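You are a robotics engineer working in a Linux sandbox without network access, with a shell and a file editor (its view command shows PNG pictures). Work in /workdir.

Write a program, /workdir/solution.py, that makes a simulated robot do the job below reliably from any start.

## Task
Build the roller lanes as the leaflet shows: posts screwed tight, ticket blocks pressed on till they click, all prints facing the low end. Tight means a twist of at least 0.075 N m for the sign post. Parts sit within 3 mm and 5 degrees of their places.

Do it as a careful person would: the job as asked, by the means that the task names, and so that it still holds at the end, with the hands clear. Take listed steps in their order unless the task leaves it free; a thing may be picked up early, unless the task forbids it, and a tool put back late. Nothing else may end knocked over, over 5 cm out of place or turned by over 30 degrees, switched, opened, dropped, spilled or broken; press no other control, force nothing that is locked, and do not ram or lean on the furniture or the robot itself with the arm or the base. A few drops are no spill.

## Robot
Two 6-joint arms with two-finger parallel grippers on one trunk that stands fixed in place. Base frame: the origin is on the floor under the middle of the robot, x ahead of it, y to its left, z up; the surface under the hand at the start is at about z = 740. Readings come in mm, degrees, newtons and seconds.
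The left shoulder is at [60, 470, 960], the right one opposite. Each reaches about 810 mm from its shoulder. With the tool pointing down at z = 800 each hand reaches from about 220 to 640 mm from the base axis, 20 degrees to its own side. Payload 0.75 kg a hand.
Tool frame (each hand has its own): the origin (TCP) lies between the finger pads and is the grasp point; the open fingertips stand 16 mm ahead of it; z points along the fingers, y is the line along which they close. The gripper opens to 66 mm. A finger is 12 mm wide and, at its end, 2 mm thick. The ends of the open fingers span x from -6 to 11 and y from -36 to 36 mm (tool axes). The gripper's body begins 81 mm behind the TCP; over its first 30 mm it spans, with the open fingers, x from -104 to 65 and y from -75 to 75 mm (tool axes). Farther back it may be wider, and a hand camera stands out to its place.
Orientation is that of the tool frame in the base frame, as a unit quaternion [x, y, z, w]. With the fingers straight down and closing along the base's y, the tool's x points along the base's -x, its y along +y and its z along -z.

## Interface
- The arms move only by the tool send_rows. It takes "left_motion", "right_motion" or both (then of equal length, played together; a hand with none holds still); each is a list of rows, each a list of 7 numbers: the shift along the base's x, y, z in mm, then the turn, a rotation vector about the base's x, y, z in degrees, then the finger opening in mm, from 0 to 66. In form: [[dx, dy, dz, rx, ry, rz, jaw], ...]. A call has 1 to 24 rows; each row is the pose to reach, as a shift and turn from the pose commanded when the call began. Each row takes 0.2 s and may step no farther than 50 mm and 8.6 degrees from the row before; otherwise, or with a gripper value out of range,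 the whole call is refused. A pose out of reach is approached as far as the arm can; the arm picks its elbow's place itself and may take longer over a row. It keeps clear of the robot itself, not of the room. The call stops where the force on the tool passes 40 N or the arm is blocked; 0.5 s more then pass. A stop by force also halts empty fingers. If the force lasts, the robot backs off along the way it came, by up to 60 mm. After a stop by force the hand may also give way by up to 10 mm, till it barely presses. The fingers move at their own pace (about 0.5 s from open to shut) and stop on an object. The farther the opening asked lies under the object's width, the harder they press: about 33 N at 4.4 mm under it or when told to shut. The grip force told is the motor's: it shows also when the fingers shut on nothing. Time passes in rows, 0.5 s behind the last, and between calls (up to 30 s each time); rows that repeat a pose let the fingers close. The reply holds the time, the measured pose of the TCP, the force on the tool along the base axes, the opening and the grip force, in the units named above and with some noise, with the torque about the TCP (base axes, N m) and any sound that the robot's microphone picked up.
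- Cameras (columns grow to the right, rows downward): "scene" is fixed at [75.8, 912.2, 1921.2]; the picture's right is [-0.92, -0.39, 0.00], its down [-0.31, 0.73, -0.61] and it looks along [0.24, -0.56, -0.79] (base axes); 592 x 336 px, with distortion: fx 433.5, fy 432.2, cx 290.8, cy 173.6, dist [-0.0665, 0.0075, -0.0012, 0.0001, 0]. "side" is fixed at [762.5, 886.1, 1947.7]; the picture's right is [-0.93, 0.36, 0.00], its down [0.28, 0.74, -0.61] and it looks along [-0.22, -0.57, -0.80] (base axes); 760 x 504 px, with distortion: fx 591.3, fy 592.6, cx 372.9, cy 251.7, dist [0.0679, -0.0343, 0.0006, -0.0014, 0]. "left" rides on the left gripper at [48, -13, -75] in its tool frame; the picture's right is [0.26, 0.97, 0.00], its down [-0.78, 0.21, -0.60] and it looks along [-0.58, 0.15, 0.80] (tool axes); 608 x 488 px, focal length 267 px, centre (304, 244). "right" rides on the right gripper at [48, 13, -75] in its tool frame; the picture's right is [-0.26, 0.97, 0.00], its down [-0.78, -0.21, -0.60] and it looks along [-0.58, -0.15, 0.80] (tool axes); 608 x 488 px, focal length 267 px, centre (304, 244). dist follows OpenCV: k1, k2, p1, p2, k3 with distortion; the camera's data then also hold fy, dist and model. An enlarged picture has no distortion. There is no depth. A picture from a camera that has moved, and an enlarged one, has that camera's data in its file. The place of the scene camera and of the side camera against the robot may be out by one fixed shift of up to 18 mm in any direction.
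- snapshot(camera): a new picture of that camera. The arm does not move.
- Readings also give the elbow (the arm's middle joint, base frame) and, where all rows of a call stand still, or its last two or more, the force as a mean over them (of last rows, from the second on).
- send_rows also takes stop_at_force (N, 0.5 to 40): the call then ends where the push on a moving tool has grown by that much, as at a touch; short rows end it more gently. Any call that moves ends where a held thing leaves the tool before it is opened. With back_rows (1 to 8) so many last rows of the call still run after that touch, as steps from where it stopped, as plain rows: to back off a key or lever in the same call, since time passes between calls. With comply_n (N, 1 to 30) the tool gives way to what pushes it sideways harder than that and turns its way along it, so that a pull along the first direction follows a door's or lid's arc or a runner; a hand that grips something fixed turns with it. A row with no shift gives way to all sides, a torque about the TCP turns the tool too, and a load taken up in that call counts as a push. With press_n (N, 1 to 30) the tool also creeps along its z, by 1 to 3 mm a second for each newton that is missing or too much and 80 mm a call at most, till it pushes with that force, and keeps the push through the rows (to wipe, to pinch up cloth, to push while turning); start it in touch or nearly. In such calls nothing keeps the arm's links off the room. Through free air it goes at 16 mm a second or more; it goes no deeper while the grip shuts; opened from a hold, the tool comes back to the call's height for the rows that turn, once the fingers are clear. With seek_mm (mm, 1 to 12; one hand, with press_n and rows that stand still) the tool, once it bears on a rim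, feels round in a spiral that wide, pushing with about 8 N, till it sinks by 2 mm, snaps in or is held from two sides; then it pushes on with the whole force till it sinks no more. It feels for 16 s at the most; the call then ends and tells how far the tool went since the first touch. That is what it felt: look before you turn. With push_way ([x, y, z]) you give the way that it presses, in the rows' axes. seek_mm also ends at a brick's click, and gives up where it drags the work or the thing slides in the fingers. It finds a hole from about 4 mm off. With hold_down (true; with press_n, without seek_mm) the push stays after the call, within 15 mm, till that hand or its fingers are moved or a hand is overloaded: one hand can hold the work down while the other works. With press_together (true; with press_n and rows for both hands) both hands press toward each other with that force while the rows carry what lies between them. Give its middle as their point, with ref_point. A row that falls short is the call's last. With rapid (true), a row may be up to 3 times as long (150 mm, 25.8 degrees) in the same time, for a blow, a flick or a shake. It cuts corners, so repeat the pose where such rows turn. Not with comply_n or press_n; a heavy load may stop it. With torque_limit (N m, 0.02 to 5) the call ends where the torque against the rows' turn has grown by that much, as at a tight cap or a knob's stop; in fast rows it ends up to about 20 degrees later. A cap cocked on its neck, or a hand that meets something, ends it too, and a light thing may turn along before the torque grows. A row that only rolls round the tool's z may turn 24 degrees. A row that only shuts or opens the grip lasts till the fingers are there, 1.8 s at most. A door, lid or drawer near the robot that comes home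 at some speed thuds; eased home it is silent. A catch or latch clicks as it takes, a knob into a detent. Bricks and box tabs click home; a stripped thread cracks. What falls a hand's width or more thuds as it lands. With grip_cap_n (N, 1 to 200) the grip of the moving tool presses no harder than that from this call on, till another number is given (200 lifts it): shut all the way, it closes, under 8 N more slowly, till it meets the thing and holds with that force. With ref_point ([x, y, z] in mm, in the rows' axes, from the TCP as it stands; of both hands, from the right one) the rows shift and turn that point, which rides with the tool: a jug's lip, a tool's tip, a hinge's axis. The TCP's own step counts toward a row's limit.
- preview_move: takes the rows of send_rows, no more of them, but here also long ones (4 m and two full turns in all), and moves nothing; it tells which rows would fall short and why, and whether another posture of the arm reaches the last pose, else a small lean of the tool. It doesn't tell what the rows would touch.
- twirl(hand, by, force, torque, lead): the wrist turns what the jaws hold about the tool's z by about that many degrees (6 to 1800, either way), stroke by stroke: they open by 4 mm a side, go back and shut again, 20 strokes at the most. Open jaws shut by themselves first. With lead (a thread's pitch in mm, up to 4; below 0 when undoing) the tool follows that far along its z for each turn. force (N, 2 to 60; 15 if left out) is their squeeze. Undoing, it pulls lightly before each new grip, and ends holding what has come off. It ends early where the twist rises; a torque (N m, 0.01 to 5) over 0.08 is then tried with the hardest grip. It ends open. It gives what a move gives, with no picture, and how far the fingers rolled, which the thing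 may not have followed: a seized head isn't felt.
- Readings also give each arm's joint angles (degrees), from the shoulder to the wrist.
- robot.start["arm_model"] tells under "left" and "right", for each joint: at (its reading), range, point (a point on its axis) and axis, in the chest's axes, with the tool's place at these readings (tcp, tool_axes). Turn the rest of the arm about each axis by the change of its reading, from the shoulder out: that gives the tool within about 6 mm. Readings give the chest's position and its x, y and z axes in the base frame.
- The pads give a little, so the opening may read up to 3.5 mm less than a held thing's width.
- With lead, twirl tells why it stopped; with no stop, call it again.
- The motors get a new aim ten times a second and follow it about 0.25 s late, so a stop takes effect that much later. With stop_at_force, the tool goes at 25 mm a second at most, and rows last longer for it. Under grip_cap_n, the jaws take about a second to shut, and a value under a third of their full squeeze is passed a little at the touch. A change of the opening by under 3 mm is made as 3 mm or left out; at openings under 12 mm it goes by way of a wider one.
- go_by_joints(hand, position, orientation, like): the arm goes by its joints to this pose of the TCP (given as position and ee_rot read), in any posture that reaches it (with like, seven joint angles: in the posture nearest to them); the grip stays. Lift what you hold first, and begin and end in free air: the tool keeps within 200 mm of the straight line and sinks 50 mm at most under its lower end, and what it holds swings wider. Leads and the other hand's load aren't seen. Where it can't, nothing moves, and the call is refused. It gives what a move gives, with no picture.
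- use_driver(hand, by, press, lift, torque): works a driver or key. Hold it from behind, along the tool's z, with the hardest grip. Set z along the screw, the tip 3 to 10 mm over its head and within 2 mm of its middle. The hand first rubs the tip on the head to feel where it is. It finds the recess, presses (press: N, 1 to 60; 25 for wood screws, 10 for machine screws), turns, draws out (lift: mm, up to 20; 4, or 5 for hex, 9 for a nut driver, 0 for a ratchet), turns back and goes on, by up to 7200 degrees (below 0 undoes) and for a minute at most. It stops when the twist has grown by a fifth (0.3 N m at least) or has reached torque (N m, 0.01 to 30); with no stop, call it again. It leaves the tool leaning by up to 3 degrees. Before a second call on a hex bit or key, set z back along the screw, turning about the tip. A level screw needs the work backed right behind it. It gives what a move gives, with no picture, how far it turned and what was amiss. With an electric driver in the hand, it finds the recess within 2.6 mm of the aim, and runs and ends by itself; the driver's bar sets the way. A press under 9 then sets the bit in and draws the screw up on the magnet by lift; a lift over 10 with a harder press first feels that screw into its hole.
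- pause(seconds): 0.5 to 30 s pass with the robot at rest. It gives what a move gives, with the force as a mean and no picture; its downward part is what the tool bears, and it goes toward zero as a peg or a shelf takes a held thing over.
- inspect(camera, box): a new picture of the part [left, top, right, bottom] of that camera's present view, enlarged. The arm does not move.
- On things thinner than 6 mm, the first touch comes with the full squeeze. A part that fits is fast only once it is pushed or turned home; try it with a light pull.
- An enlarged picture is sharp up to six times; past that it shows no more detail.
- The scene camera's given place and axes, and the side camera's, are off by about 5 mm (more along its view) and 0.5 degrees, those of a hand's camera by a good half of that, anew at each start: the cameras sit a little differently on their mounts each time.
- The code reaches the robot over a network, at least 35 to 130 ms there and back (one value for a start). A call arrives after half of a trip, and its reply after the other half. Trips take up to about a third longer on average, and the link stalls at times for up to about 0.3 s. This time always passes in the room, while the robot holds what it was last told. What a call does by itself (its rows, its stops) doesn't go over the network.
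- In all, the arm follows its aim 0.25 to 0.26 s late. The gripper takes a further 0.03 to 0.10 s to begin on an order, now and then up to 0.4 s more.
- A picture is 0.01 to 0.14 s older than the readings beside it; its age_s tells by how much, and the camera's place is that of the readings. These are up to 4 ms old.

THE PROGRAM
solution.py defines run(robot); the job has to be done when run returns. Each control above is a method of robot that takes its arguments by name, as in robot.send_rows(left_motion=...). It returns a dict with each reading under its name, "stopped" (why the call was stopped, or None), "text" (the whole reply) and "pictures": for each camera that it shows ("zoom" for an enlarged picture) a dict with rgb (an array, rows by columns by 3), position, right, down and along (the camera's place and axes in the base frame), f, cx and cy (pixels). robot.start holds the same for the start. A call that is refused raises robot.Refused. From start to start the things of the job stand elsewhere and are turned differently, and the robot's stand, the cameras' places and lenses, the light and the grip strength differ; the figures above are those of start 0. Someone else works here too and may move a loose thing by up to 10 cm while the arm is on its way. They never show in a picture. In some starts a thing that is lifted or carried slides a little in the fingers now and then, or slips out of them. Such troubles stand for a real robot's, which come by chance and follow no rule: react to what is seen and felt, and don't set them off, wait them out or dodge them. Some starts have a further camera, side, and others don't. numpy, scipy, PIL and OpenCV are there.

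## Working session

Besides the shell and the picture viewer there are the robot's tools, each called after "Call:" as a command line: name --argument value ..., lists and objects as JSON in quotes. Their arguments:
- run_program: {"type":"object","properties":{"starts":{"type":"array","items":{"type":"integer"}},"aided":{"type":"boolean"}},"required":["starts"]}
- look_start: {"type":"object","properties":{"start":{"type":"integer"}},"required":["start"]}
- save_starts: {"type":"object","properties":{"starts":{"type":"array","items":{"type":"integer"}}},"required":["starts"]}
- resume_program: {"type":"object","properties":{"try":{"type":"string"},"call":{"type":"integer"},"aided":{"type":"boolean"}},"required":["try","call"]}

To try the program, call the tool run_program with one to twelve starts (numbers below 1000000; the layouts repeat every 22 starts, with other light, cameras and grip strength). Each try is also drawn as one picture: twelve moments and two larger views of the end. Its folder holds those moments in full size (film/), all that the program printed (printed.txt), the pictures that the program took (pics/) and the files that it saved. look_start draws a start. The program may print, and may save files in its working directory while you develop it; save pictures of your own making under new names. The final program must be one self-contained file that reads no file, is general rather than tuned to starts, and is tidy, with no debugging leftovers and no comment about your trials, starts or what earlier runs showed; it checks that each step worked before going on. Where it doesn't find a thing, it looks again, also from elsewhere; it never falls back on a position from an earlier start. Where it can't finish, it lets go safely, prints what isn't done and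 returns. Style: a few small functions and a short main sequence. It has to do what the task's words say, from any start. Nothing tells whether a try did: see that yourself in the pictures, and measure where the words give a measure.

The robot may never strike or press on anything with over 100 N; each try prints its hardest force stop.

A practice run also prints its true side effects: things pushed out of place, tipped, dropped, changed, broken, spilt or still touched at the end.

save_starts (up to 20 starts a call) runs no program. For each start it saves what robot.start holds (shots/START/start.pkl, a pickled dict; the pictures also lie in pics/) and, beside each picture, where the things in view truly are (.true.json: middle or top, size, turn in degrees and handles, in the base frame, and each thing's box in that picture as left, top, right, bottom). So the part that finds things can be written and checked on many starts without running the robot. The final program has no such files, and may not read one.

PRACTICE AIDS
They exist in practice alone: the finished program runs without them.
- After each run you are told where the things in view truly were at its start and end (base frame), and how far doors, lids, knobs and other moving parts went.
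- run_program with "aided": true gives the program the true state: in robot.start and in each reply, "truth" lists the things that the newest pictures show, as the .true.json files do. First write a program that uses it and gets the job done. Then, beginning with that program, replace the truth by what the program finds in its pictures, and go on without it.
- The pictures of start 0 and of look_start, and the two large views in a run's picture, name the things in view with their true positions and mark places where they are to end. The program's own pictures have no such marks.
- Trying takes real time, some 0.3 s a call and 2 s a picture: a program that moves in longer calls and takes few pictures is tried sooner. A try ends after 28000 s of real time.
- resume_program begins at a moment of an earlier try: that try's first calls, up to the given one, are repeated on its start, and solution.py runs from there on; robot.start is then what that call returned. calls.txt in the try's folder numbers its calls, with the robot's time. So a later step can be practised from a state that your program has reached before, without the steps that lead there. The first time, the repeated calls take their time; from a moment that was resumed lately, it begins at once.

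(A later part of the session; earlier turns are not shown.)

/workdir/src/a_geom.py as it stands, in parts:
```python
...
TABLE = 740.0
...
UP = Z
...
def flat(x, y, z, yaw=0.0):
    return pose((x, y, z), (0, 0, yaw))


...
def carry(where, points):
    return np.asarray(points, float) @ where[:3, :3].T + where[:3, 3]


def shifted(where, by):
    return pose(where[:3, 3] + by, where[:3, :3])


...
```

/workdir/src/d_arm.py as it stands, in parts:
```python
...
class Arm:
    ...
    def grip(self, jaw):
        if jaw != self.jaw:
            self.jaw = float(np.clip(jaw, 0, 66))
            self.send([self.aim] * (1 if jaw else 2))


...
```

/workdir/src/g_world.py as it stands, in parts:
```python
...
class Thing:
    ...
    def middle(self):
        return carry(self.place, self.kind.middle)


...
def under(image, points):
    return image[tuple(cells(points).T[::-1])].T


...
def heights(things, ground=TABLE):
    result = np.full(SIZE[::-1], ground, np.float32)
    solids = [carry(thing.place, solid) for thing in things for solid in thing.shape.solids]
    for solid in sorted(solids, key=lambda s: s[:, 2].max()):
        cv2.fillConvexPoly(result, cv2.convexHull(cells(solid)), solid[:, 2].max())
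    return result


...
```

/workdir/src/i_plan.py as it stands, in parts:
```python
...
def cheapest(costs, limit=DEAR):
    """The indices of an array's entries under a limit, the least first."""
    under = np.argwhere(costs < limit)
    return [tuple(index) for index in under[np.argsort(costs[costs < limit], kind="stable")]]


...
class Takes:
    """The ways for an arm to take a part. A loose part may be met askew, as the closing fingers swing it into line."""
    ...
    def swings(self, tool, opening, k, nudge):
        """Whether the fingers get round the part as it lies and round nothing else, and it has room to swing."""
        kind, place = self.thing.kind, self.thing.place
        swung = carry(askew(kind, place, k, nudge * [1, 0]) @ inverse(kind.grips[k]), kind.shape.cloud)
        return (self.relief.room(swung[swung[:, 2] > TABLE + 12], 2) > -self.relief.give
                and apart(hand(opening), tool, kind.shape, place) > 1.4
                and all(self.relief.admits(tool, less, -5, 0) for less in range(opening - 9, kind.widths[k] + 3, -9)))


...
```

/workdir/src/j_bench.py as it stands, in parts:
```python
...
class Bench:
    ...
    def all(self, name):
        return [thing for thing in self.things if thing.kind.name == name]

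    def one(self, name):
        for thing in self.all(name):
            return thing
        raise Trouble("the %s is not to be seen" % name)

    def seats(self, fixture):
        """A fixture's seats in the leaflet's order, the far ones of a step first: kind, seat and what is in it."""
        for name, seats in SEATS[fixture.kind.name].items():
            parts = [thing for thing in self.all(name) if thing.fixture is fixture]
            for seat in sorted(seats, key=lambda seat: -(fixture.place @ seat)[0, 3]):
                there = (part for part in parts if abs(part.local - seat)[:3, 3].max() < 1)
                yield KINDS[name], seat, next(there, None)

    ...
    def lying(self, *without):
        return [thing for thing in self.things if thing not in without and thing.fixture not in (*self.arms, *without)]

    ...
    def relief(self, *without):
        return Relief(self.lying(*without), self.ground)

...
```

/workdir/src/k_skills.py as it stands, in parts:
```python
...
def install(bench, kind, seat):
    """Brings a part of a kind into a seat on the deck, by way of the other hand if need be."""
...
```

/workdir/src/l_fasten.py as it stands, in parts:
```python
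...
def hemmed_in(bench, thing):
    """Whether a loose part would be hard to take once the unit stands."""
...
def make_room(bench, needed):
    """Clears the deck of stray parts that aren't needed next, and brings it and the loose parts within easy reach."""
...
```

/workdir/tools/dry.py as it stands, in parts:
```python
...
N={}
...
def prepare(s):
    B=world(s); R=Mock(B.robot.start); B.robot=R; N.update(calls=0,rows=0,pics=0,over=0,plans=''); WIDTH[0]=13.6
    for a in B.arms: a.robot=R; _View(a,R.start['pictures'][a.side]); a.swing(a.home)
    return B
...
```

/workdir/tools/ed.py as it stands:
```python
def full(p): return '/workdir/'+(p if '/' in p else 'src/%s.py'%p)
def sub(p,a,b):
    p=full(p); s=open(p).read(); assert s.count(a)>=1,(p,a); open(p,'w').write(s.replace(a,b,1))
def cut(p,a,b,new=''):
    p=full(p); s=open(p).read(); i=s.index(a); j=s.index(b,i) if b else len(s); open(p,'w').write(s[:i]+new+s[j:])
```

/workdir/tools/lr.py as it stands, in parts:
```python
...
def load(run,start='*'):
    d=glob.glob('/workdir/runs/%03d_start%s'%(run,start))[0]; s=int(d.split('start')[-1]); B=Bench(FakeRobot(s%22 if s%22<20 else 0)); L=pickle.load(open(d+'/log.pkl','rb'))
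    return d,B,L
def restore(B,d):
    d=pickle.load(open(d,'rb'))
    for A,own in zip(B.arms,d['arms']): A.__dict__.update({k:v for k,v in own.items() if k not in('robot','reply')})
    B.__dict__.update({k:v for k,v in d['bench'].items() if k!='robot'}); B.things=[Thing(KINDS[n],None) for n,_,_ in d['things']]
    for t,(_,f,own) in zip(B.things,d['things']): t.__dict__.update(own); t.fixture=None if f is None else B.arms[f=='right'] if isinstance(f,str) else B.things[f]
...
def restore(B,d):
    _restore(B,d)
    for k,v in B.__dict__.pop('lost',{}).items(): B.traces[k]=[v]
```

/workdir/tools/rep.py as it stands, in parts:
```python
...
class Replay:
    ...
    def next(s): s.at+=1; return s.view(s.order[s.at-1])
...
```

Call:
run_program --starts '[185,186,187,189,190,191,192,193]'

```text
start 185: the program ran to its end; ended at 1963 s after 1024 calls; force stops 0; side effects: none; picture: runs/057_start185/film.png
truly, at the start (base frame, mm): lane deck middle [438.0, 48.0, 756.0], turned -90.0 degrees; side rail middle [445.0, -136.0, 778.0], turned -90.0 degrees; side rail middle [445.0, -186.0, 778.0], turned -90.0 degrees; side rail middle [445.0, -236.0, 778.0], turned -90.0 degrees; roller middle [313.0, 392.0, 751.0], turned -107.0 degrees; roller middle [424.0, 542.0, 754.0], turned 100.0 degrees; roller middle [563.0, 232.0, 751.0], turned 95.0 degrees; roller middle [475.0, 335.0, 757.0], turned 84.0 degrees; roller middle [264.0, 229.0, 751.0], turned -95.0 degrees; roller middle [373.0, 273.0, 757.0], turned 65.0 degrees; roller middle [522.0, 476.0, 757.0], turned 176.0 degrees; roller middle [623.0, 258.0, 751.0], turned -112.0 degrees; front stop middle [361.0, -321.0, 774.0], turned -90.0 degrees; front stop middle [411.0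, -321.0, 774.0], turned -90.0 degrees; header sign middle [692.0, -92.0, 765.0], turned 143.0 degrees; sign post middle [486.0, -296.0, 815.0], turned -90.0 degrees
truly, at the end (base frame, mm): lane deck middle [408.0, 55.0, 756.0], turned -88.0 degrees; side rail middle [405.0, 151.0, 783.0], turned -88.0 degrees; side rail middle [408.0, 55.0, 783.0], turned -88.0 degrees; side rail middle [411.0, -41.0, 783.0], turned -88.0 degrees; roller middle [347.0, 101.0, 780.0], turned -88.0 degrees; roller middle [494.0, 8.0, 795.0], turned -88.0 degrees; roller middle [491.0, 105.0, 795.0], turned -88.0 degrees; roller middle [445.0, 7.0, 790.0], turned -88.0 degrees; roller middle [395.0, 102.0, 785.0], turned 92.0 degrees; roller middle [397.0, 6.0, 785.0], turned -88.0 degrees; roller middle [443.0, 103.0, 790.0], turned 92.0 degrees; roller middle [350.0, 4.0, 780.0], turned -88.0 degrees; front stop middle [312.0, 101.0, 797.0], turned 92.0 degrees; front stop middle [315.0, 4.0, 797.0], turned -88.0 degrees; header sign middle [531.0, 59.0, 886.0], turned -89.0 degrees; sign post middle [532.0, 107.0, 821.0], turned -89.0 degrees

start 186: the program ran to its end; ended at 2105 s after 1138 calls; force stops 0; side effects: none; picture: runs/057_start186/film.png
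truly, at the start (base frame, mm): lane deck middle [531.0, 40.0, 756.0], turned -86.0 degrees; side rail middle [440.0, -175.0, 778.0], turned -85.0 degrees; side rail middle [444.0, -224.0, 778.0], turned -85.0 degrees; side rail middle [448.0, -274.0, 778.0], turned -85.0 degrees; roller middle [324.0, 463.0, 751.0], turned 62.0 degrees; roller middle [411.0, 196.0, 751.0], turned -1.0 degrees; roller middle [496.0, 402.0, 757.0], turned -90.0 degrees; roller middle [400.0, 481.0, 755.0], turned -103.0 degrees; roller middle [581.0, 532.0, 751.0], turned -20.0 degrees; roller middle [323.0, 19.0, 751.0], turned -80.0 degrees; roller middle [625.0, 370.0, 751.0], turned 175.0 degrees; roller middle [548.0, 278.0, 757.0], turned -90.0 degrees; front stop middle [370.0, -366.0, 774.0], turned -85.0 degrees; front stop middle [420.0, -362.0, 774.0], turned -85.0 degrees; header sign middle [655.0, -404.0, 765.0], turned 90.0 degrees; sign post middle [493.0, -331.0, 815.0], turned -85.0 degrees
truly, at the end (base frame, mm): lane deck middle [440.0, 78.0, 756.0], turned -88.0 degrees; side rail middle [437.0, 174.0, 783.0], turned -89.0 degrees; side rail middle [440.0, 78.0, 783.0], turned -88.0 degrees; side rail middle [442.0, -19.0, 783.0], turned -88.0 degrees; roller middle [427.0, 125.0, 785.0], turned 92.0 degrees; roller middle [381.0, 27.0, 780.0], turned -89.0 degrees; roller middle [523.0, 127.0, 795.0], turned -88.0 degrees; roller middle [475.0, 126.0, 790.0], turned -89.0 degrees; roller middle [429.0, 28.0, 785.0], turned -89.0 degrees; roller middle [379.0, 124.0, 780.0], turned 92.0 degrees; roller middle [477.0, 30.0, 790.0], turned 91.0 degrees; roller middle [525.0, 32.0, 795.0], turned -89.0 degrees; front stop middle [345.0, 123.0, 797.0], turned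 92.0 degrees; front stop middle [348.0, 26.0, 797.0], turned 91.0 degrees; header sign middle [564.0, 80.0, 886.0], turned -89.0 degrees; sign post middle [565.0, 129.0, 821.0], turned -78.0 degrees

start 187: the program ran to its end; ended at 2768 s after 1529 calls; force stops 0; side effects: none; picture: runs/057_start187/film.png
truly, at the start (base frame, mm): lane deck middle [521.0, 101.0, 756.0], turned -1.0 degrees; side rail middle [522.0, -103.0, 778.0], turned -103.0 degrees; side rail middle [511.0, -152.0, 778.0], turned -103.0 degrees; side rail middle [499.0, -201.0, 778.0], turned -103.0 degrees; roller middle [339.0, 515.0, 754.0], turned 170.0 degrees; roller middle [320.0, 372.0, 751.0], turned 95.0 degrees; roller middle [482.0, 552.0, 751.0], turned -19.0 degrees; roller middle [548.0, 452.0, 757.0], turned -90.0 degrees; roller middle [360.0, 143.0, 751.0], turned 84.0 degrees; roller middle [444.0, 328.0, 757.0], turned -90.0 degrees; roller middle [637.0, 549.0, 751.0], turned 154.0 degrees; roller middle [667.0, 279.0, 751.0], turned -94.0 degrees; front stop middle [397.0, -264.0, 774.0], turned -103.0 degrees; front stop middle [446.0, -275.0, 774.0], turned -103.0 degrees; header sign middle [326.0, -271.0, 765.0], turned -93.0 degrees; sign post middle [524.0, -268.0, 815.0], turned -103.0 degrees
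truly, at the end (base frame, mm): lane deck middle [454.0, 103.0, 756.0], turned -2.0 degrees; side rail middle [358.0, 107.0, 783.0], turned -2.0 degrees; side rail middle [455.0, 104.0, 783.0], turned -2.0 degrees; side rail middle [550.0, 101.0, 783.0], turned -2.0 degrees; roller middle [408.0, 140.0, 790.0], turned 178.0 degrees; roller middle [504.0, 137.0, 790.0], turned -2.0 degrees; roller middle [502.0, 41.0, 780.0], turned 178.0 degrees; roller middle [409.0, 189.0, 795.0], turned -2.0 degrees; roller middle [503.0, 90.0, 785.0], turned -2.0 degrees; roller middle [407.0, 92.0, 785.0], turned -2.0 degrees; roller middle [506.0, 185.0, 795.0], turned 178.0 degrees; roller middle [406.0, 45.0, 780.0], turned -2.0 degrees; front stop middle [403.0, 11.0, 797.0], turned -2.0 degrees; front stop middle [500.0, 8.0, 797.0], turned -2.0 degrees; header sign middle [458.0, 226.0, 886.0], turned -2.0 degrees; sign post middle [410.0, 230.0, 821.0], turned 148.0 degrees
Trouble: the left arm was stopped: stopped in row 6 (left hand): the held thing left the tool; the commanded pose is now the measured one
Trouble: the header doesn't go in
Trouble: the left arm was stopped: stopped in row 9 (left hand): the held thing left the tool; the commanded pose is now the measured one

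start 189: the program ran to its end; ended at 1960 s after 1011 calls; force stops 0; side effects: none; picture: runs/057_start189/film.png
truly, at the start (base frame, mm): lane deck middle [423.0, -63.0, 756.0], turned -98.0 degrees; side rail middle [430.0, -260.0, 778.0], turned -94.0 degrees; side rail middle [427.0, -310.0, 778.0], turned -94.0 degrees; side rail middle [424.0, -360.0, 778.0], turned -94.0 degrees; roller middle [331.0, 391.0, 754.0], turned 119.0 degrees; roller middle [421.0, 185.0, 757.0], turned 93.0 degrees; roller middle [539.0, 151.0, 751.0], turned -102.0 degrees; roller middle [498.0, 302.0, 757.0], turned -90.0 degrees; roller middle [364.0, 142.0, 757.0], turned -88.0 degrees; roller middle [477.0, 436.0, 751.0], turned 6.0 degrees; roller middle [616.0, 132.0, 751.0], turned 54.0 degrees; roller middle [465.0, 134.0, 757.0], turned -92.0 degrees; front stop middle [334.0, -439.0, 774.0], turned -94.0 degrees; front stop middle [384.0, -442.0, 774.0], turned -94.0 degrees; header sign middle [680.0, -157.0, 765.0], turned -121.0 degrees; sign post middle [460.0, -422.0, 815.0], turned -94.0 degrees
truly, at the end (base frame, mm): lane deck middle [422.0, -65.0, 756.0], turned -98.0 degrees; side rail middle [408.0, -160.0, 783.0], turned -98.0 degrees; side rail middle [422.0, -64.0, 783.0], turned -98.0 degrees; side rail middle [436.0, 31.0, 783.0], turned -98.0 degrees; roller middle [451.0, -116.0, 790.0], turned 82.0 degrees; roller middle [498.0, -124.0, 795.0], turned -98.0 degrees; roller middle [369.0, -7.0, 780.0], turned -98.0 degrees; roller middle [403.0, -111.0, 785.0], turned -98.0 degrees; roller middle [417.0, -16.0, 785.0], turned 82.0 degrees; roller middle [464.0, -23.0, 790.0], turned 82.0 degrees; roller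 middle [355.0, -104.0, 780.0], turned -98.0 degrees; roller middle [512.0, -27.0, 795.0], turned -98.0 degrees; front stop middle [322.0, -98.0, 797.0], turned -98.0 degrees; front stop middle [336.0, -2.0, 797.0], turned -98.0 degrees; header sign middle [545.0, -82.0, 886.0], turned -98.0 degrees; sign post middle [540.0, -130.0, 821.0], turned 141.0 degrees
Trouble: the left arm was stopped: stopped in row 4 (left hand): the held thing left the tool; the commanded pose is now the measured one

start 190: the program ran to its end; ended at 2671 s after 1374 calls; force stops 0; side effects: none; picture: runs/057_start190/film.png
truly, at the start (base frame, mm): lane deck middle [466.0, 0.0, 756.0], turned -96.0 degrees; side rail middle [392.0, -221.0, 778.0], turned -63.0 degrees; side rail middle [415.0, -266.0, 778.0], turned -63.0 degrees; side rail middle [438.0, -310.0, 778.0], turned -63.0 degrees; roller middle [328.0, 395.0, 757.0], turned -94.0 degrees; roller middle [399.0, 336.0, 757.0], turned -89.0 degrees; roller middle [277.0, 187.0, 751.0], turned -120.0 degrees; roller middle [536.0, 284.0, 756.0], turned 22.0 degrees; roller middle [642.0, 371.0, 751.0], turned 9.0 degrees; roller middle [401.0, 212.0, 757.0], turned -89.0 degrees; roller middle [453.0, 213.0, 757.0], turned -89.0 degrees; roller middle [505.0, 214.0, 757.0], turned -89.0 degrees; front stop middle [401.0, -425.0, 774.0], turned -63.0 degrees; front stop middle [445.0, -402.0, 774.0], turned -63.0 degrees; header sign middle [685.0, -115.0, 765.0], turned -110.0 degrees; sign post middle [501.0, -346.0, 815.0], turned -63.0 degrees
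truly, at the end (base frame, mm): lane deck middle [465.0, 0.0, 756.0], turned -96.0 degrees; side rail middle [455.0, -96.0, 783.0], turned -96.0 degrees; side rail middle [475.0, 95.0, 783.0], turned -96.0 degrees; side rail middle [465.0, 0.0, 783.0], turned -96.0 degrees; roller middle [400.0, -43.0, 780.0], turned 84.0 degrees; roller middle [543.0, -59.0, 795.0], turned 84.0 degrees; roller middle [496.0, -54.0, 790.0], turned 84.0 degrees; roller middle [447.0, -47.0, 785.0], turned -96.0 degrees; roller middle [458.0, 48.0, 785.0], turned -96.0 degrees; roller middle [554.0, 39.0, 795.0], turned 84.0 degrees; roller middle [410.0, 53.0, 780.0], turned -96.0 degrees; roller middle [506.0, 44.0, 790.0], turned -96.0 degrees; front stop middle [367.0, -38.0, 797.0], turned 84.0 degrees; front stop middle [377.0, 59.0, 797.0], turned -96.0 degrees; header sign middle [588.0, -14.0, 886.0], turned -96.0 degrees; sign post middle [585.0, -61.0, 821.0], turned 39.0 degrees
Trouble: the right arm was stopped: stopped in row 5 (right hand): the held thing left the tool; the commanded pose is now the measured one
Trouble: 'numpy.float64' object cannot be interpreted as an integer
Trouble: the left arm was stopped: stopped in row 6 (left hand): the held thing left the tool; the commanded pose is now the measured one
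Trouble: the left arm was stopped: stopped in row 4 (left hand): the held thing left the tool; the commanded pose is now the measured one
Trouble: the header is not where it was

start 191: the program ran to its end; ended at 2200 s after 1201 calls; force stops 0; side effects: none; picture: runs/057_start191/film.png
truly, at the start (base frame, mm): lane deck middle [512.0, -65.0, 756.0], turned -91.0 degrees; side rail middle [412.0, -251.0, 778.0], turned -93.0 degrees; side rail middle [409.0, -301.0, 778.0], turned -93.0 degrees; side rail middle [407.0, -351.0, 778.0], turned -93.0 degrees; roller middle [661.0, 333.0, 751.0], turned -179.0 degrees; roller middle [324.0, 254.0, 751.0], turned -173.0 degrees; roller middle [335.0, 341.0, 751.0], turned 111.0 degrees; roller middle [548.0, 302.0, 757.0], turned -90.0 degrees; roller middle [432.0, 132.0, 757.0], turned -171.0 degrees; roller middle [320.0, 95.0, 751.0], turned -103.0 degrees; roller middle [417.0, 377.0, 755.0], turned -87.0 degrees; roller middle [651.0, 166.0, 751.0], turned -117.0 degrees; front stop middle [318.0, -432.0, 774.0], turned -93.0 degrees; front stop middle [368.0, -435.0, 774.0], turned -93.0 degrees; header sign middle [606.0, -402.0, 765.0], turned 115.0 degrees; sign post middle [444.0, -413.0, 815.0], turned -93.0 degrees
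truly, at the end (base frame, mm): lane deck middle [440.0, -95.0, 756.0], turned -91.0 degrees; side rail middle [439.0, -192.0, 783.0], turned -91.0 degrees; side rail middle [440.0, -95.0, 783.0], turned -91.0 degrees; side rail middle [442.0, 1.0, 783.0], turned -91.0 degrees; roller middle [427.0, -142.0, 785.0], turned 89.0 degrees; roller middle [525.0, -49.0, 795.0], turned -91.0 degrees; roller middle [429.0, -48.0, 785.0], turned -91.0 degrees; roller middle [380.0, -48.0, 780.0], turned -91.0 degrees; roller middle [475.0, -143.0, 790.0], turned 90.0 degrees; roller middle [523.0, -143.0, 795.0], turned 89.0 degrees; roller middle [476.0, -48.0, 790.0], turned 89.0 degrees; roller middle [380.0, -142.0, 780.0], turned 89.0 degrees; front stop middle [346.0, -141.0, 797.0], turned -91.0 degrees; front stop middle [347.0, -46.0, 797.0], turned 89.0 degrees; header sign middle [563.0, -97.0, 886.0], turned -91.0 degrees; sign post middle [565.0, -145.0, 821.0], turned 179.0 degrees
Trouble: the left arm was stopped: stopped in row 8 (left hand): the held thing left the tool; the commanded pose is now the measured one

start 192: the program ran to its end; ended at 2153 s after 1158 calls; force stops 0; side effects: none; picture: runs/057_start192/film.png
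truly, at the start (base frame, mm): lane deck middle [530.0, -18.0, 756.0], turned -83.0 degrees; side rail middle [437.0, -191.0, 778.0], turned -92.0 degrees; side rail middle [435.0, -241.0, 778.0], turned -92.0 degrees; side rail middle [434.0, -291.0, 778.0], turned -92.0 degrees; roller middle [322.0, 393.0, 751.0], turned 89.0 degrees; roller middle [324.0, 204.0, 751.0], turned 175.0 degrees; roller middle [711.0, 307.0, 751.0], turned 150.0 degrees; roller middle [548.0, 352.0, 757.0], turned -90.0 degrees; roller middle [319.0, 59.0, 751.0], turned 99.0 degrees; roller middle [342.0, 266.0, 754.0], turned 25.0 degrees; roller middle [496.0, 228.0, 757.0], turned -90.0 degrees; roller middle [681.0, 163.0, 751.0], turned -166.0 degrees; front stop middle [346.0, -373.0, 774.0], turned -92.0 degrees; front stop middle [396.0, -374.0, 774.0], turned -92.0 degrees; header sign middle [717.0, -335.0, 765.0], turned 145.0 degrees; sign post middle [472.0, -352.0, 815.0], turned -92.0 degrees
truly, at the end (base frame, mm): lane deck middle [421.0, 19.0, 756.0], turned -85.0 degrees; side rail middle [414.0, 114.0, 783.0], turned -86.0 degrees; side rail middle [421.0, 18.0, 783.0], turned -85.0 degrees; side rail middle [429.0, -77.0, 783.0], turned -85.0 degrees; roller middle [509.0, -23.0, 795.0], turned -86.0 degrees; roller middle [462.0, -27.0, 790.0], turned -85.0 degrees; roller middle [366.0, -35.0, 780.0], turned 95.0 degrees; roller middle [454.0, 70.0, 790.0], turned -85.0 degrees; roller middle [414.0, -31.0, 785.0], turned -85.0 degrees; roller middle [501.0, 73.0, 795.0], turned -85.0 degrees; roller middle [406.0, 65.0, 785.0], turned 95.0 degrees; roller middle [358.0, 60.0, 780.0], turned -85.0 degrees; front stop middle [324.0, 61.0, 797.0],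 turned 94.0 degrees; front stop middle [332.0, -36.0, 797.0], turned 95.0 degrees; header sign middle [545.0, 28.0, 886.0], turned -86.0 degrees; sign post middle [543.0, 76.0, 821.0], turned -143.0 degrees
Trouble: the left arm was stopped: stopped in row 4 (left hand): the held thing left the tool; the commanded pose is now the measured one
Trouble: the left arm was stopped: stopped in row 4 (left hand): the held thing left the tool; the commanded pose is now the measured one
Trouble: the right arm was stopped: stopped in row 6 (right hand): the held thing left the tool; the commanded pose is now the measured one

start 193: the program ran to its end; ended at 2267 s after 1194 calls; force stops 0; side effects: none; picture: runs/057_start193/film.png
truly, at the start (base frame, mm): lane deck middle [448.0, 117.0, 756.0], turned -93.0 degrees; side rail middle [473.0, -128.0, 778.0], turned -101.0 degrees; side rail middle [464.0, -177.0, 778.0], turned -101.0 degrees; side rail middle [454.0, -226.0, 778.0], turned -101.0 degrees; roller middle [322.0, 405.0, 751.0], turned -58.0 degrees; roller middle [351.0, 511.0, 755.0], turned -10.0 degrees; roller middle [522.0, 566.0, 751.0], turned -10.0 degrees; roller middle [677.0, 252.0, 751.0], turned 92.0 degrees; roller middle [652.0, 474.0, 751.0], turned 70.0 degrees; roller middle [444.0, 328.0, 757.0], turned -90.0 degrees; roller middle [496.0, 328.0, 757.0], turned -90.0 degrees; roller middle [548.0, 328.0, 757.0], turned -90.0 degrees; front stop middle [355.0, -293.0, 774.0], turned -101.0 degrees; front stop middle [404.0, -303.0, 774.0], turned -101.0 degrees; header sign middle [757.0, -298.0, 765.0], turned -71.0 degrees; sign post middle [482.0, -292.0, 815.0], turned -101.0 degrees
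truly, at the end (base frame, mm): lane deck middle [448.0, 117.0, 756.0], turned -93.0 degrees; side rail middle [443.0, 21.0, 783.0], turned -93.0 degrees; side rail middle [448.0, 117.0, 783.0], turned -93.0 degrees; side rail middle [453.0, 213.0, 783.0], turned -93.0 degrees; roller middle [530.0, 63.0, 795.0], turned 87.0 degrees; roller middle [535.0, 160.0, 795.0], turned -93.0 degrees; roller middle [438.0, 164.0, 785.0], turned -93.0 degrees; roller middle [385.0, 72.0, 780.0], turned -93.0 degrees; roller middle [391.0, 167.0, 780.0], turned 87.0 degrees; roller middle [434.0, 69.0, 785.0], turned 87.0 degrees; roller middle [482.0, 67.0, 790.0], turned -93.0 degrees; roller middle [487.0, 162.0, 790.0], turned -93.0 degrees; front stop middle [352.0, 76.0, 797.0], turned 87.0 degrees; front stop middle [356.0, 170.0, 797.0], turned -93.0 degrees; header sign middle [572.0, 111.0, 886.0], turned -93.0 degrees; sign post middle [572.0, 62.0, 821.0], turned -19.0 degrees
```

```bash
cd /workdir; grep -n "range(\|linspace\|round(.*,\|np.zeros(\|np.ones(\|np.full(\|islice\|repeat\|np.roll\|array_split" solution.py | grep -v "range([-0-9, ]*)\|zeros([0-9])" | cut -c1-190; sed -n 110,212p src/d_arm.py; python3 -c "import numpy,sys; print(numpy.__version__,sys.version)"
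```

```text
124:        faces = [np.unique(ConvexHull(s).equations.round(3), axis=0) for s in self.solids]
140:                        points += list(np.linspace(a, b, int(length(b - a) / 7) + 2))
141:        return np.unique(np.round(points, 2), axis=0)
160:    return lines(zip(points, np.roll(points, -1, axis=0)))
178:    turns = 2 * np.pi * (np.arange(sides) + first) / sides
179:    return np.c_[radius * np.cos(turns), radius * np.sin(turns), np.full(sides, z)]
324:        model, weight = self.forward(q), np.repeat([10.0, 14.0], 3)
349:            for row in (between(last, goal, (k + 1) / parts) for k in range(parts)):
401:            marks = [self.forward(q) for q in np.linspace(start, end, 6)]
418:        for n in range(tries):
436:        self.send(np.linspace(self.aim, aim, 5)[1:])
440:        self.send(np.linspace(self.aim, self.read + self.sag(self.read), 3)[1:])
453:    speed = np.minimum(np.minimum(np.arange(1, count + 1) / 2, np.arange(count, 0, -1) / 3), 1)
485:        mask = np.zeros(self.size[::-1], np.uint8)
495:        return cv2.dilate(mask, np.ones((7, 7), np.uint8)) == 0
522:        marks = np.arange(step / 2, ends[-1], step)
539:        steps = np.arange(-reach - 1.5, reach + 1.6, 0.5)
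548:        best = np.arange(len(at)), (worth * np.exp(-(steps[2:-2] / reach) ** 2)).argmax(1)
575:            masks[printed] = cv2.morphologyEx(np.uint8(masks[printed]), cv2.MORPH_CLOSE, np.ones((21, 21))) > 0
592:    wood = np.median(np.array_split(tints[np.argsort(tints[:, 0] - tints[:, 1])], 10)[7], 0)
647:    for _ in range(best):
655:    return np.array(list(itertools.product(*(np.linspace(-s, s, n) if n > 1 else [0] for s, n in zip(spread, counts)))))
669:    usual = np.tile(np.r_[np.full(6, 3.0), np.full(3, 3.0), np.full(3, 0.3)], len(arms))
687:    scatter = np.linalg.inv(fit.knowledge) + np.diag(np.repeat([0.25, 0.05], 3) ** 2)
697:PALM_POINTS = np.vstack([corners(*(np.linspace(a, b, (b - a) // 26 + 2) for a, b in spans)) for spans in PALM_SPANS])
712:    return np.array([pose(by=axis * degrees) for degrees in range(0, 360, step)])
820:GRID = np.dstack([*np.meshgrid(*(CORNER[k] + CELL * np.arange(SIZE[k]) for k in (0, 1))), np.zeros(SIZE[::-1])])
832:    return cv2.dilate(image, cv2.getStructuringElement(cv2.MORPH_ELLIPSE, (2 * round(by / CELL) + 1,) * 2))
836:    result = np.full(SIZE[::-1], ground, np.float32)
908:    return cv2.fillConvexPoly(np.zeros(size[::-1], np.float32), cv2.convexHull(np.int32(points)), 1)
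939:            ramp = np.c_[grid[shown], np.ones(len(light))]
962:    for moves, tries in ((steps, 12), (np.outer(np.arange(-45, 45, 0.5), np.r_[along, 0, 0, 0]), 3)):
989:    for _ in range(count + 3):
1013:    known = cv2.dilate(np.uint8(parts), np.ones((5, 5))) > 0
1014:    coloured = cv2.dilate(cv2.erode(np.uint8(view.colours[colour]), np.ones((3, 3))), np.ones((7, 7)))
1101:    lean, costs = angle(tools[..., :3, 2], -UP), np.full(tools.shape[:-2], np.inf)
1144:        self.costs = np.full((len(self.nudges), len(kind.grips)), np.inf)
1166:                and all(self.relief.admits(tool, less, -5, 0) for less in range(opening - 9, kind.widths[k] + 3, -9)))
1221:        room = apart(hand(round(width)), np.eye(4), hand(kind.opening(k)), takings[k])
1222:        if room > clear and apart(hand(round(width)), np.eye(4), hand(66), backed(takings[k], 55)) > clear + 2:
1293:    detours = sorted(itertools.product(asides, repeat=2), key=np.sum)
1297:        path = np.vstack([np.linspace(a, b, 8 + int(abs(b - a).max() / 3)) for a, b in zip(joints, joints[1:])])
1368:        return [KINDS[name] for name, count in COUNTS.items() for _ in range(count - len(self.all(name)))]
1391:        return np.vstack([fingers(round(arm.width)).cloud[::3], PALM_POINTS, *loads])
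1396:        aloft.append((hand(round(other.width)), other.tool))
1449:    return sorted(itertools.islice(tools, 10), key=lambda tool: arm.joints(tool)[5])
1452:def look_round(bench, point):
1529:    views = views + aligned(bench, look_round(bench, spot))
1536:    for _ in range(2 * free.any()):
1640:        side = fit_held([view], shape, there, [(hand(round(views[0].width)), there)])
1740:    place = sight_part([snap(taker)], thing, [(hand(round(giver.width)), giver.tool)], (4, 4, 4, 1.5, 1.5, 1.5))
1751:    costs, opening = strain(arm, tools, thing.kind.entry + 15), min(round(arm.width) + 6, 66)
1765:    stages = np.linspace(height, -3, int(height / 7) + 2)
1778:        for force in range(9, most + 1, 3):
1834:    openings = [min(round(arm.width) + play, 66) for play in (14, 11, 8)]
2024:        smooth = abs(rolls - np.roll(rolls, 1)) < 30
2026:        for first in range(len(tools)):
2027:            run = (first + np.arange(np.cumprod(np.roll(good, -first))[:22].sum())) % len(tools)
2047:    for _ in range(round(9 * strokes_per_turn)):
2256:    views = aligned(bench, look_round(bench, deck.middle))
2296:    for _ in range(ATTEMPTS):
    def heed(self, reply):
        self.take(reply)
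        self.snapped |= "snap" in reply["text"]
        if reply["stopped"]:
            self.slack = np.zeros(6)
            self.aim = self.read + self.sag(self.read)
            raise Trouble("the %s arm was stopped: %s" % (self.side, reply["stopped"]))

    def send(self, aims):
        aims = list(aims)
        while aims:
            self.heed(self.robot.send_rows(**{self.side + "_motion": self.rows(aims)}))

    def effort(self, q, force, point):
        """How far the joints' aims must lead for the hand to push with a force at a point of the tool."""
        tool, axes, points = self.chain(q)
        return SOFTNESS * (np.cross(axes, carry(tool, point) - points) @ force) / 1000

    def aims(self, path, push=None, point=(0, 0, 0)):
        """The aims that lead the arm along true joint angles, pushing with a force if one is given."""
        last, aims = self.read, []
        for q in path:
            q = q - self.offsets
            self.slack = np.clip(self.slack + (q - last) / 0.06, -1, 1)
            aims.append(q + self.sag(q) + self.band * self.slack + (0 if push is None else self.effort(q, push, point)))
            last = q
        return aims

    def follow(self, path, push=None, point=(0, 0, 0)):
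        """Follows true joint angles; in free air the end reading corrects the account of the aim."""
        before = self.read
        self.send(self.aims(path, push, point))
        if push is None:
            loose = np.clip((self.aim - self.read - self.sag(self.read)) / self.band, -1, 1)
            self.slack = np.where((abs(self.read - before) > 0.12) & (abs(self.slack) > 0.99), self.slack, loose)
            self.aim = self.read + self.sag(self.read) + self.band * self.slack

    def line(self, goal, pace=25.0, push=None, point=(0, 0, 0)):
        start = self.tool
        rows = max(length(goal[:3, 3] - start[:3, 3]) / pace, length(turn_of(goal @ inverse(start))) / 6,
                   *abs(self.joints(goal) - self.joints(start)) / JOINT_PACE)
        self.follow([self.joints(between(start, goal, s)) for s in eased(rows)], push, point)

    def swing(self, *goals, pace=35.0):
        """Goes through some poses, straight in its joints."""
        start, path = self.read + self.offsets, []
        for end in map(self.joints, goals):
            marks = [self.forward(q) for q in np.linspace(start, end, 6)]
            rows = sum(max(length(b[:3, 3] - a[:3, 3]) / pace, length(turn_of(b @ inverse(a))) / 7.5)
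                       for a, b in zip(marks, marks[1:]))
            path += [start + s * (end - start) for s in eased(max(rows, *abs(end - start) / JOINT_PACE))]
            start = end
        self.follow(path)

    def miss(self, goal, point=(0, 0, 0)):
        return carry(goal, point) - carry(self.tool, point)

    def approach(self, goal, point=(0, 0, 0), within=0.5, tries=8, way=-UP):
        """Comes to a pose one way with all joints' play taken up, anew till a point of the tool is in line."""
        q = self.joints(goal)
        run = q - self.joints(shifted(goal, -9 * way))
        ways = np.where(run < 0, -1, 1)
        run = ways * np.maximum(abs(run), [0.5, 0.5, 0.8, 1, 1, 1])
        aim = q - self.offsets + self.sag(q)
        for n in range(tries):
            self.send([aim - share * run + self.band * ways * (1 if share < 1 else -1)
                       for share in (1, 1, 0.7, 0.4, 0.15, 0)])
            self.slack = 1.0 * ways
            miss = self.miss(goal, point)
            if length(np.cross(miss, way)) < within * (1 + n / 10) and abs(miss @ way) < 1.5:
                break
            aim = aim + (q - self.offsets - self.read) / (n + 1.5)

    def advance(self, start, goal, pace):
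        """Goes on from one pose to the next with the lead that the aim has now."""
        path = np.array([between(start, goal, s) for s in eased(length((goal - start)[:3, 3]) / pace)])
        self.send(self.aim + self.joints(path) - self.joints(start))

    def press(self, force, point=(0, 0, 0)):
        """Pushes with about this force from where the hand stands."""
        lead = self.effort(self.read, force, point)
        aim = self.read + self.sag(self.read) + lead + self.band * np.clip(lead / 0.2, -1, 1)
        self.send(np.linspace(self.aim, aim, 5)[1:])

    def relax(self):
        self.slack = np.zeros(6)
        self.send(np.linspace(self.aim, self.read + self.sag(self.read), 3)[1:])

    def grip(self, jaw):
        if jaw != self.jaw:
            self.jaw = float(np.clip(jaw, 0, 66))
            self.send([self.aim] * (1 if jaw else 2))


def eased(rows):
    """Shares of a move, with a soft start and end."""
    if rows <= 0.3:
        return [1.0]
    count = int(np.ceil(rows)) + 2
    speed = np.minimum(np.minimum(np.arange(1, count + 1) / 2, np.arange(count, 0, -1) / 3), 1)
    return np.cumsum(speed) / speed.sum()


2.3.5 3.13.15 (main, Aug  5 2026, 12:25:43) [GCC 15.3.0]
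```

```bash
cd /workdir/tools; A="185:408:55:-88 186:440:78:-88 187:454:103:-2 189:422:-65:-98 190:465:0:-96 191:440:-95:-91 192:421:19:-85 193:448:117:-93"; python3 fin2.py 57 $A; python3 fin3.py 57 $A
```

```text
185 yellow 8 [ 0.3  0.2  0.  -0.5] orange 7 [-0.1  0.7 -0.  -0.2]
186 yellow 7 [ 0.1  0.9 -0.1 -0.6] orange 7 [-0.1  1.1 -0.  -0.6]
187 yellow 7 [-0.2  0.5  0.1  0.1] orange 5 [-0.3  0.5  0.  -0.2]
189 yellow 7 [0.3 1.1 0.1 0.2] orange 7 [0.3 1.  0.  0.2]
190 yellow 5 [-0.   0.6  0.1  0. ] orange 7 [-0.2  0.6  0.1  0.7]
191 yellow 7 [ 0.   0.7 -0.   0.7] orange 7 [-0.3  0.8 -0.  -0.2]
192 yellow 9 [-0.2  0.   0.  -0. ] orange 7 [-0.2 -0.   0.  -0.4]
193 yellow 9 [-0.1  1.1  0.  -0.6] orange 8 [ 0.   0.9 -0.1 -1. ]
```

View /workdir/tmp/m.jpg

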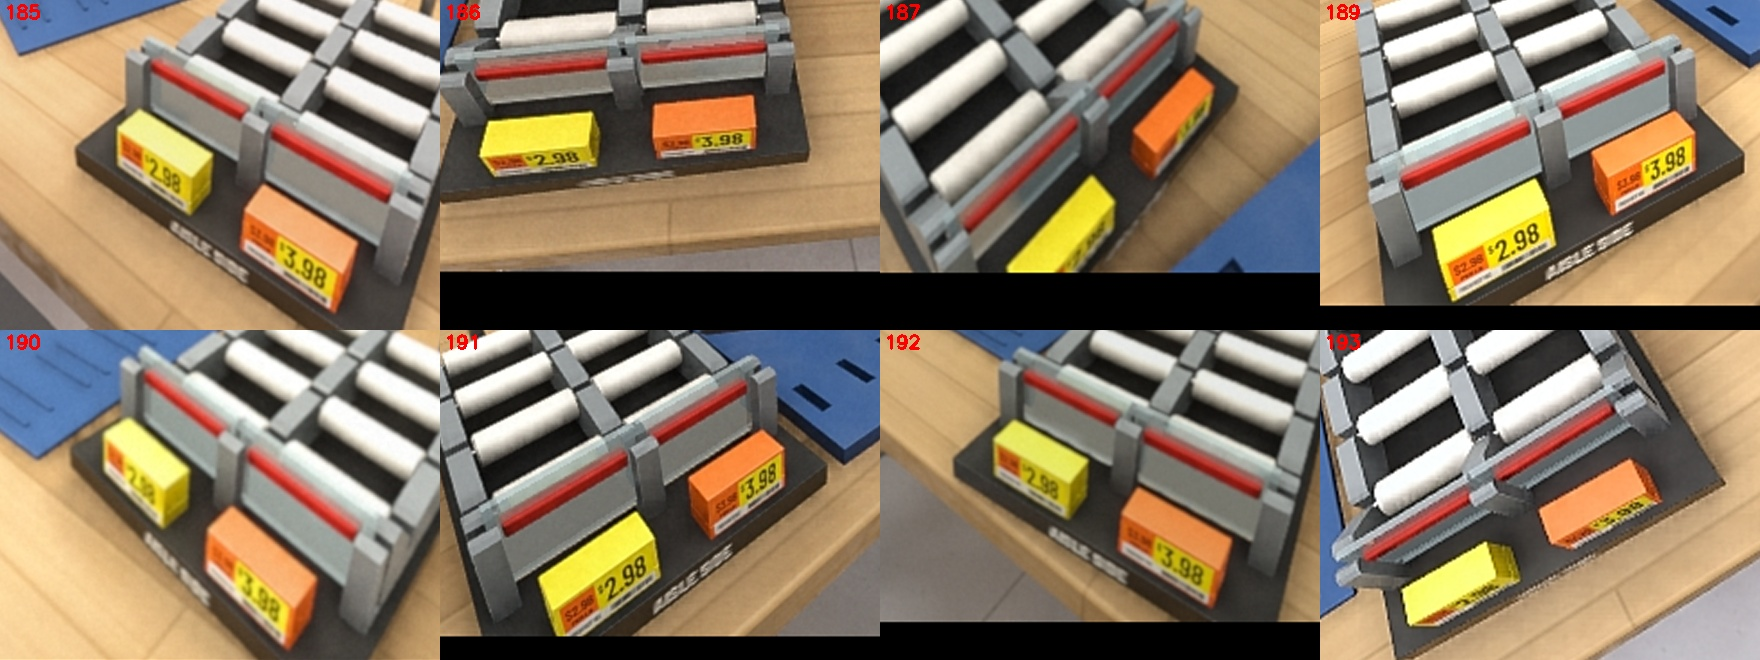

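```bash
cd /workdir/tools; cat dry.py; cat > t186.py <<'EOF'
from lr import *
import traceback
d,B,L=load(55,173); restore(B,sorted(glob.glob(d+'/ck*.pkl'))[1])
t=B.all('rail')[0]; t.fixture=None; t.stray=True; t.local=flat(450,-560,TABLE,30)@t.kind.rests[0]
try: print(hemmed_in(B,t)); T=Takes(B.arms[1],t,B.relief(t),True); print(sum(bool(T.grip(n,k)) for n,k in cheapest(T.costs)))
except Exception: print(traceback.format_exc()[-420:])
EOF
python3 t186.py
```

```text
"""dry run of build() on the offline stock of a layout, with a perfect mock arm and mock sight"""
import sys,traceback
from lay import *
import lay, off
G=off.__dict__
VERB='-v' in sys.argv
def say(*a):
    if VERB or str(a[0]).startswith(('spot',)): print(*a)
    if a[0] in('hand over',): N['over']+=1
    if a[0]=='plan': N['plans']=N.get('plans','')+' '+a[1][0]+a[3]+('n' if a[5].any() else '')
G['say']=say
N={}
WIDTH=[0]
def world(s):
    B=Bench(FakeRobot(s)); W=pickle.load(open(f'/workdir/tmp/stock_{s}.pkl','rb')); B.table,B.ground=W['table'],W['ground']
    for n,p,f in W['things']:
        B.things.append(Thing(KINDS[n],p,f and B.one(f))); B.things[-1].examined=True
    for t in B.all('header'):
        h=[x for x in truths(s) if x['name']=='header sign'][0]
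        if abs((yaw_of(t.place)-h['yaw']+180)%360-180)>90: t.local=t.local@about((0,-12,0),180*Z)
    return B
class Mock:
    Refused=KeyError
    def __init__(s,start): s.start=start
    def send_rows(s,**k):
        N['calls']+=1; N['rows']+=max(map(len,k.values()))
        return {'stopped':None,'text':'','left_torque':[0,0,0],'right_torque':[0,0,0]}
    def snapshot(s,camera): N['pics']+=1; return {'pictures':s.start['pictures']}
    def inspect(s,camera,box): N['pics']+=1; return {'pictures':{'zoom':s.start['pictures'][camera]}}
def heed(a,reply):
    a.reply=reply
    for _ in range(3): a.read=a.aim-a.sag(a.read)-a.band*a.slack
    if a.jaw>0: a.width=a.jaw; a.was=False
    elif not getattr(a,'was',False): a.width=WIDTH[0]; a.was=True
    sp=a.spare(a.tool)
    if sp<-3: print('   beyond range %.0f'%sp,a.side,[f.name for f in traceback.extract_stack()[-7:-2]],a.read.round(),a.stretch(a.tool).round())
Arm.heed=heed
def press(a,*k): a.snapped=True
Arm.press=press
Arm.effort=lambda a,*k:np.zeros(6)
_close=close_on
def close_on(arm,tool,opening,width,name,*a): WIDTH[0]=width-1; _close(arm,tool,opening,width,name,*a); WIDTH[0]=13.6
G['close_on']=close_on
class F:
    def __init__(s,views,shape,guess,*a,**k): s.place=guess; s.share=.9; s.count=300; s.doubt=np.zeros(6)
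G['Fit']=F; G['best_fit']=F
_View=View
def snap(arm,part=None):
    N['pics']+=1; m=list(arm.mounts); v=_View(arm,arm.robot.start['pictures'][arm.side]); arm.mounts=m; return v
G['snap']=snap
def checkpoint(B,tag=''):
    if VERB: print('==',tag,N)
G['checkpoint']=checkpoint
def prepare(s):
    B=world(s); R=Mock(B.robot.start); B.robot=R; N.update(calls=0,rows=0,pics=0,over=0,plans=''); WIDTH[0]=13.6
    for a in B.arms: a.robot=R; _View(a,R.start['pictures'][a.side]); a.swing(a.home)
    return B
if __name__=='__main__':
  for s in [int(x) for x in sys.argv[1:] if x[0]!='-']:
    B=prepare(s); t=time.time()
    for _ in range(3):
      try: build(B); print(s,'OK',*N.values(),'%.0fs'%(time.time()-t)); break
      except Trouble as e: print(s,'TROUBLE',e,[(f.name,f.lineno) for f in traceback.extract_tb(e.__traceback__)][1:],*N.values(),'%.0fs'%(time.time()-t)); stand_back(B)
    sys.stdout.flush()
False
0
```

```bash
cd /workdir/tools; cat > fuzz.py <<'EOF'
"""mock recovery of one dropped part of some kinds at random places: looks for errors that aren't Troubles"""
from dry import *
import dry
def case(seed,name):
    r=np.random.default_rng(seed); s=int(r.choice([1,4,6,7,13,14,17])); B=prepare(s); deck=B.one('deck')
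    for kind,seat,_ in list(B.seats(deck)):
        t=next(t for t in B.all(kind.name) if t.fixture is not deck)
        if kind.name==name: break
        t.fixture,t.local,t.fast=deck,seat,True
    tops=heights(B.lying(t),B.ground)
    while True:
        p=flat(r.uniform(280,680),r.uniform(-550,550),TABLE,r.uniform(0,360))@kind.rests[r.integers(len(kind.rests))]; c=carry(p,kind.shape.cloud)
        if under(tops,c).max()<TABLE+7 and under(B.table,c).all(): break
    t.fixture,t.local,t.stray=None,shifted(p,(under(tops,c).max()-TABLE)*UP),True; t0=time.time(); at=t.middle.round()
    try: make_room(B,kind); install(B,kind,seat); res='OK'
    except Trouble as e: res='T %s'%e
    except Exception: res='ERROR '+traceback.format_exc()[-330:]
    print(seed,s,name,at,res,N['plans'],N['over'],'%.0fs'%(time.time()-t0),flush=True)
for seed in range(int(sys.argv[1]),int(sys.argv[2])):
    for name in sys.argv[3:]: case(seed,name)
EOF
export OMP_NUM_THREADS=1; (timeout 300 python3 fuzz.py 0 5 rail & timeout 300 python3 fuzz.py 5 10 rail; wait) | grep -v "^spot" | cut -c1-170
```

```text
5 13 rail [ 632. -479.  748.] OK  r5.0 1 4s
0 14 rail [497. 479. 748.] OK  h4.1n r6.8 2 8s
1 7 rail [474. 529. 748.] OK  h0.7 r4.1 1 8s
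6 7 rail [ 552. -415.  748.] OK  h0.7 r6.7 2 12s
2 14 rail [533. 514. 748.] OK  h4.1n r6.9 2 9s
7 17 rail [ 581. -522.  748.] OK  r3.2n h5.1n r4.2 1 9s
3 14 rail [ 663. -237.  748.] ERROR le "/workdir/src/i_plan.py", line 78, in swings
    and all(self.relief.admits(tool, less, -5, 0) for less in range(opening - 9, kind.widths[k] + 3, -9)))
                                                              ~~~~~^^^^^^^^^^^^^^^^^^^^^^^^^^^^^^^^^^^^^
TypeError: 'numpy.float64' object cannot be interpreted as an integer
  h4.1n 0 3s
8 14 rail [ 628. -120.  748.] OK  h4.1n r7.2 1 6s
9 6 rail [675. 535. 748.] OK  h7.3n r5.2 1 4s
4 14 rail [485. 524. 748.] OK  h4.1n r6.8 2 8s
```

```bash
cd /workdir/tools; python3 - <<'EOF'
from ed import *
sub('i_plan','''        kind, place = self.thing.kind, self.thing.place
        swung =''','''        kind, place = self.thing.kind, self.thing.place
        closing = np.arange(opening - 9, kind.widths[k] + 3, -9)
        swung =''')
sub('i_plan','for less in range(opening - 9, kind.widths[k] + 3, -9)))','for less in closing))')
EOF
export OMP_NUM_THREADS=1; (timeout 540 python3 fuzz.py 0 9 rail post stop "yellow block" header roller & timeout 540 python3 fuzz.py 10 19 rail post stop "orange block" header roller; wait) > ../tmp/fuzz.txt; grep -c " OK " ../tmp/fuzz.txt; grep -v "^spot\| OK " ../tmp/fuzz.txt | cut -c1-170; grep "^3 14 rail" ../tmp/fuzz.txt
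```

```text
103
10 14 post [617. -82. 748.] T the post is out of reach  h4.1n 0 12s
3 14 header [ 663. -237.  746.] T the header lay badly  h7.5n 1 1s
15 17 stop [420. -35. 744.] ERROR ~~~~~~~~~~~~~~~~~~~~~~~~~~~~~~^^
    return umr_minimum(a, axis, None, out, keepdims, initial, where)
ValueError: zero-size array to reduction operation minimum which has no identity
  h4.5n 0 3s
18 17 orange block [668.  70. 749.] T the orange block is out of reach  h4.5n 0 4s
18 17 header [668.  70. 746.] T no hand can take hold of the deck  0 0s
3 14 rail [ 663. -237.  748.] OK  h4.1n r6.8n 1 6s
```

```bash
cd /workdir/tools; sed -i 's/traceback.format_exc()\[-330:\]/str([(f.name,f.lineno) for f in traceback.extract_tb(sys.exc_info()[2])])+repr(sys.exc_info()[1])/; s/res=.T %s.%e/res="T %s %s deck %s"%(e,[f.name for f in traceback.extract_tb(e.__traceback__)][1:],step_of(deck.place)[[0,1,5]].round())/' fuzz.py; export OMP_NUM_THREADS=1; python3 fuzz.py 15 16 stop; python3 fuzz.py 10 11 post; python3 fuzz.py 18 19 "orange block" header
```

```text
15 17 stop [420. -35. 744.] ERROR [('case', 15), ('install', 323), ('move_aside', 261), ('choose', 279), ('plan', 156), ('grip', 69), ('swings', 77), ('room', 166), ('_amin', 47)]ValueError('zero-size array to reduction operation minimum which has no identity')  h4.5n 0 3s
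10 14 post [617. -82. 748.] T the post is out of reach ['install'] deck [467.  -5. -97.]  h4.1n 0 11s
spot 1.3446066698185344 -0.6553933301814656 [447.61 114.75 761.    -0.    -0.   -93.04] [447.61 114.75 761.    -0.    -0.   -93.04]
18 17 orange block [668.  70. 749.] T the orange block is out of reach ['install'] deck [448. 115. -93.]  h4.5n 0 4s
spot 5.4716115036289406 2.992611087500273 [447.61 114.75 761.    -0.    -0.   -93.04] [419.61 126.75 761.    -0.    -0.   -93.04]
18 17 header [668.  70. 746.] T no hand can take hold of the deck ['make_room', 'place_deck', 'pull_deck', 'take_hold'] deck [448. 115. -93.]  0 0s
```

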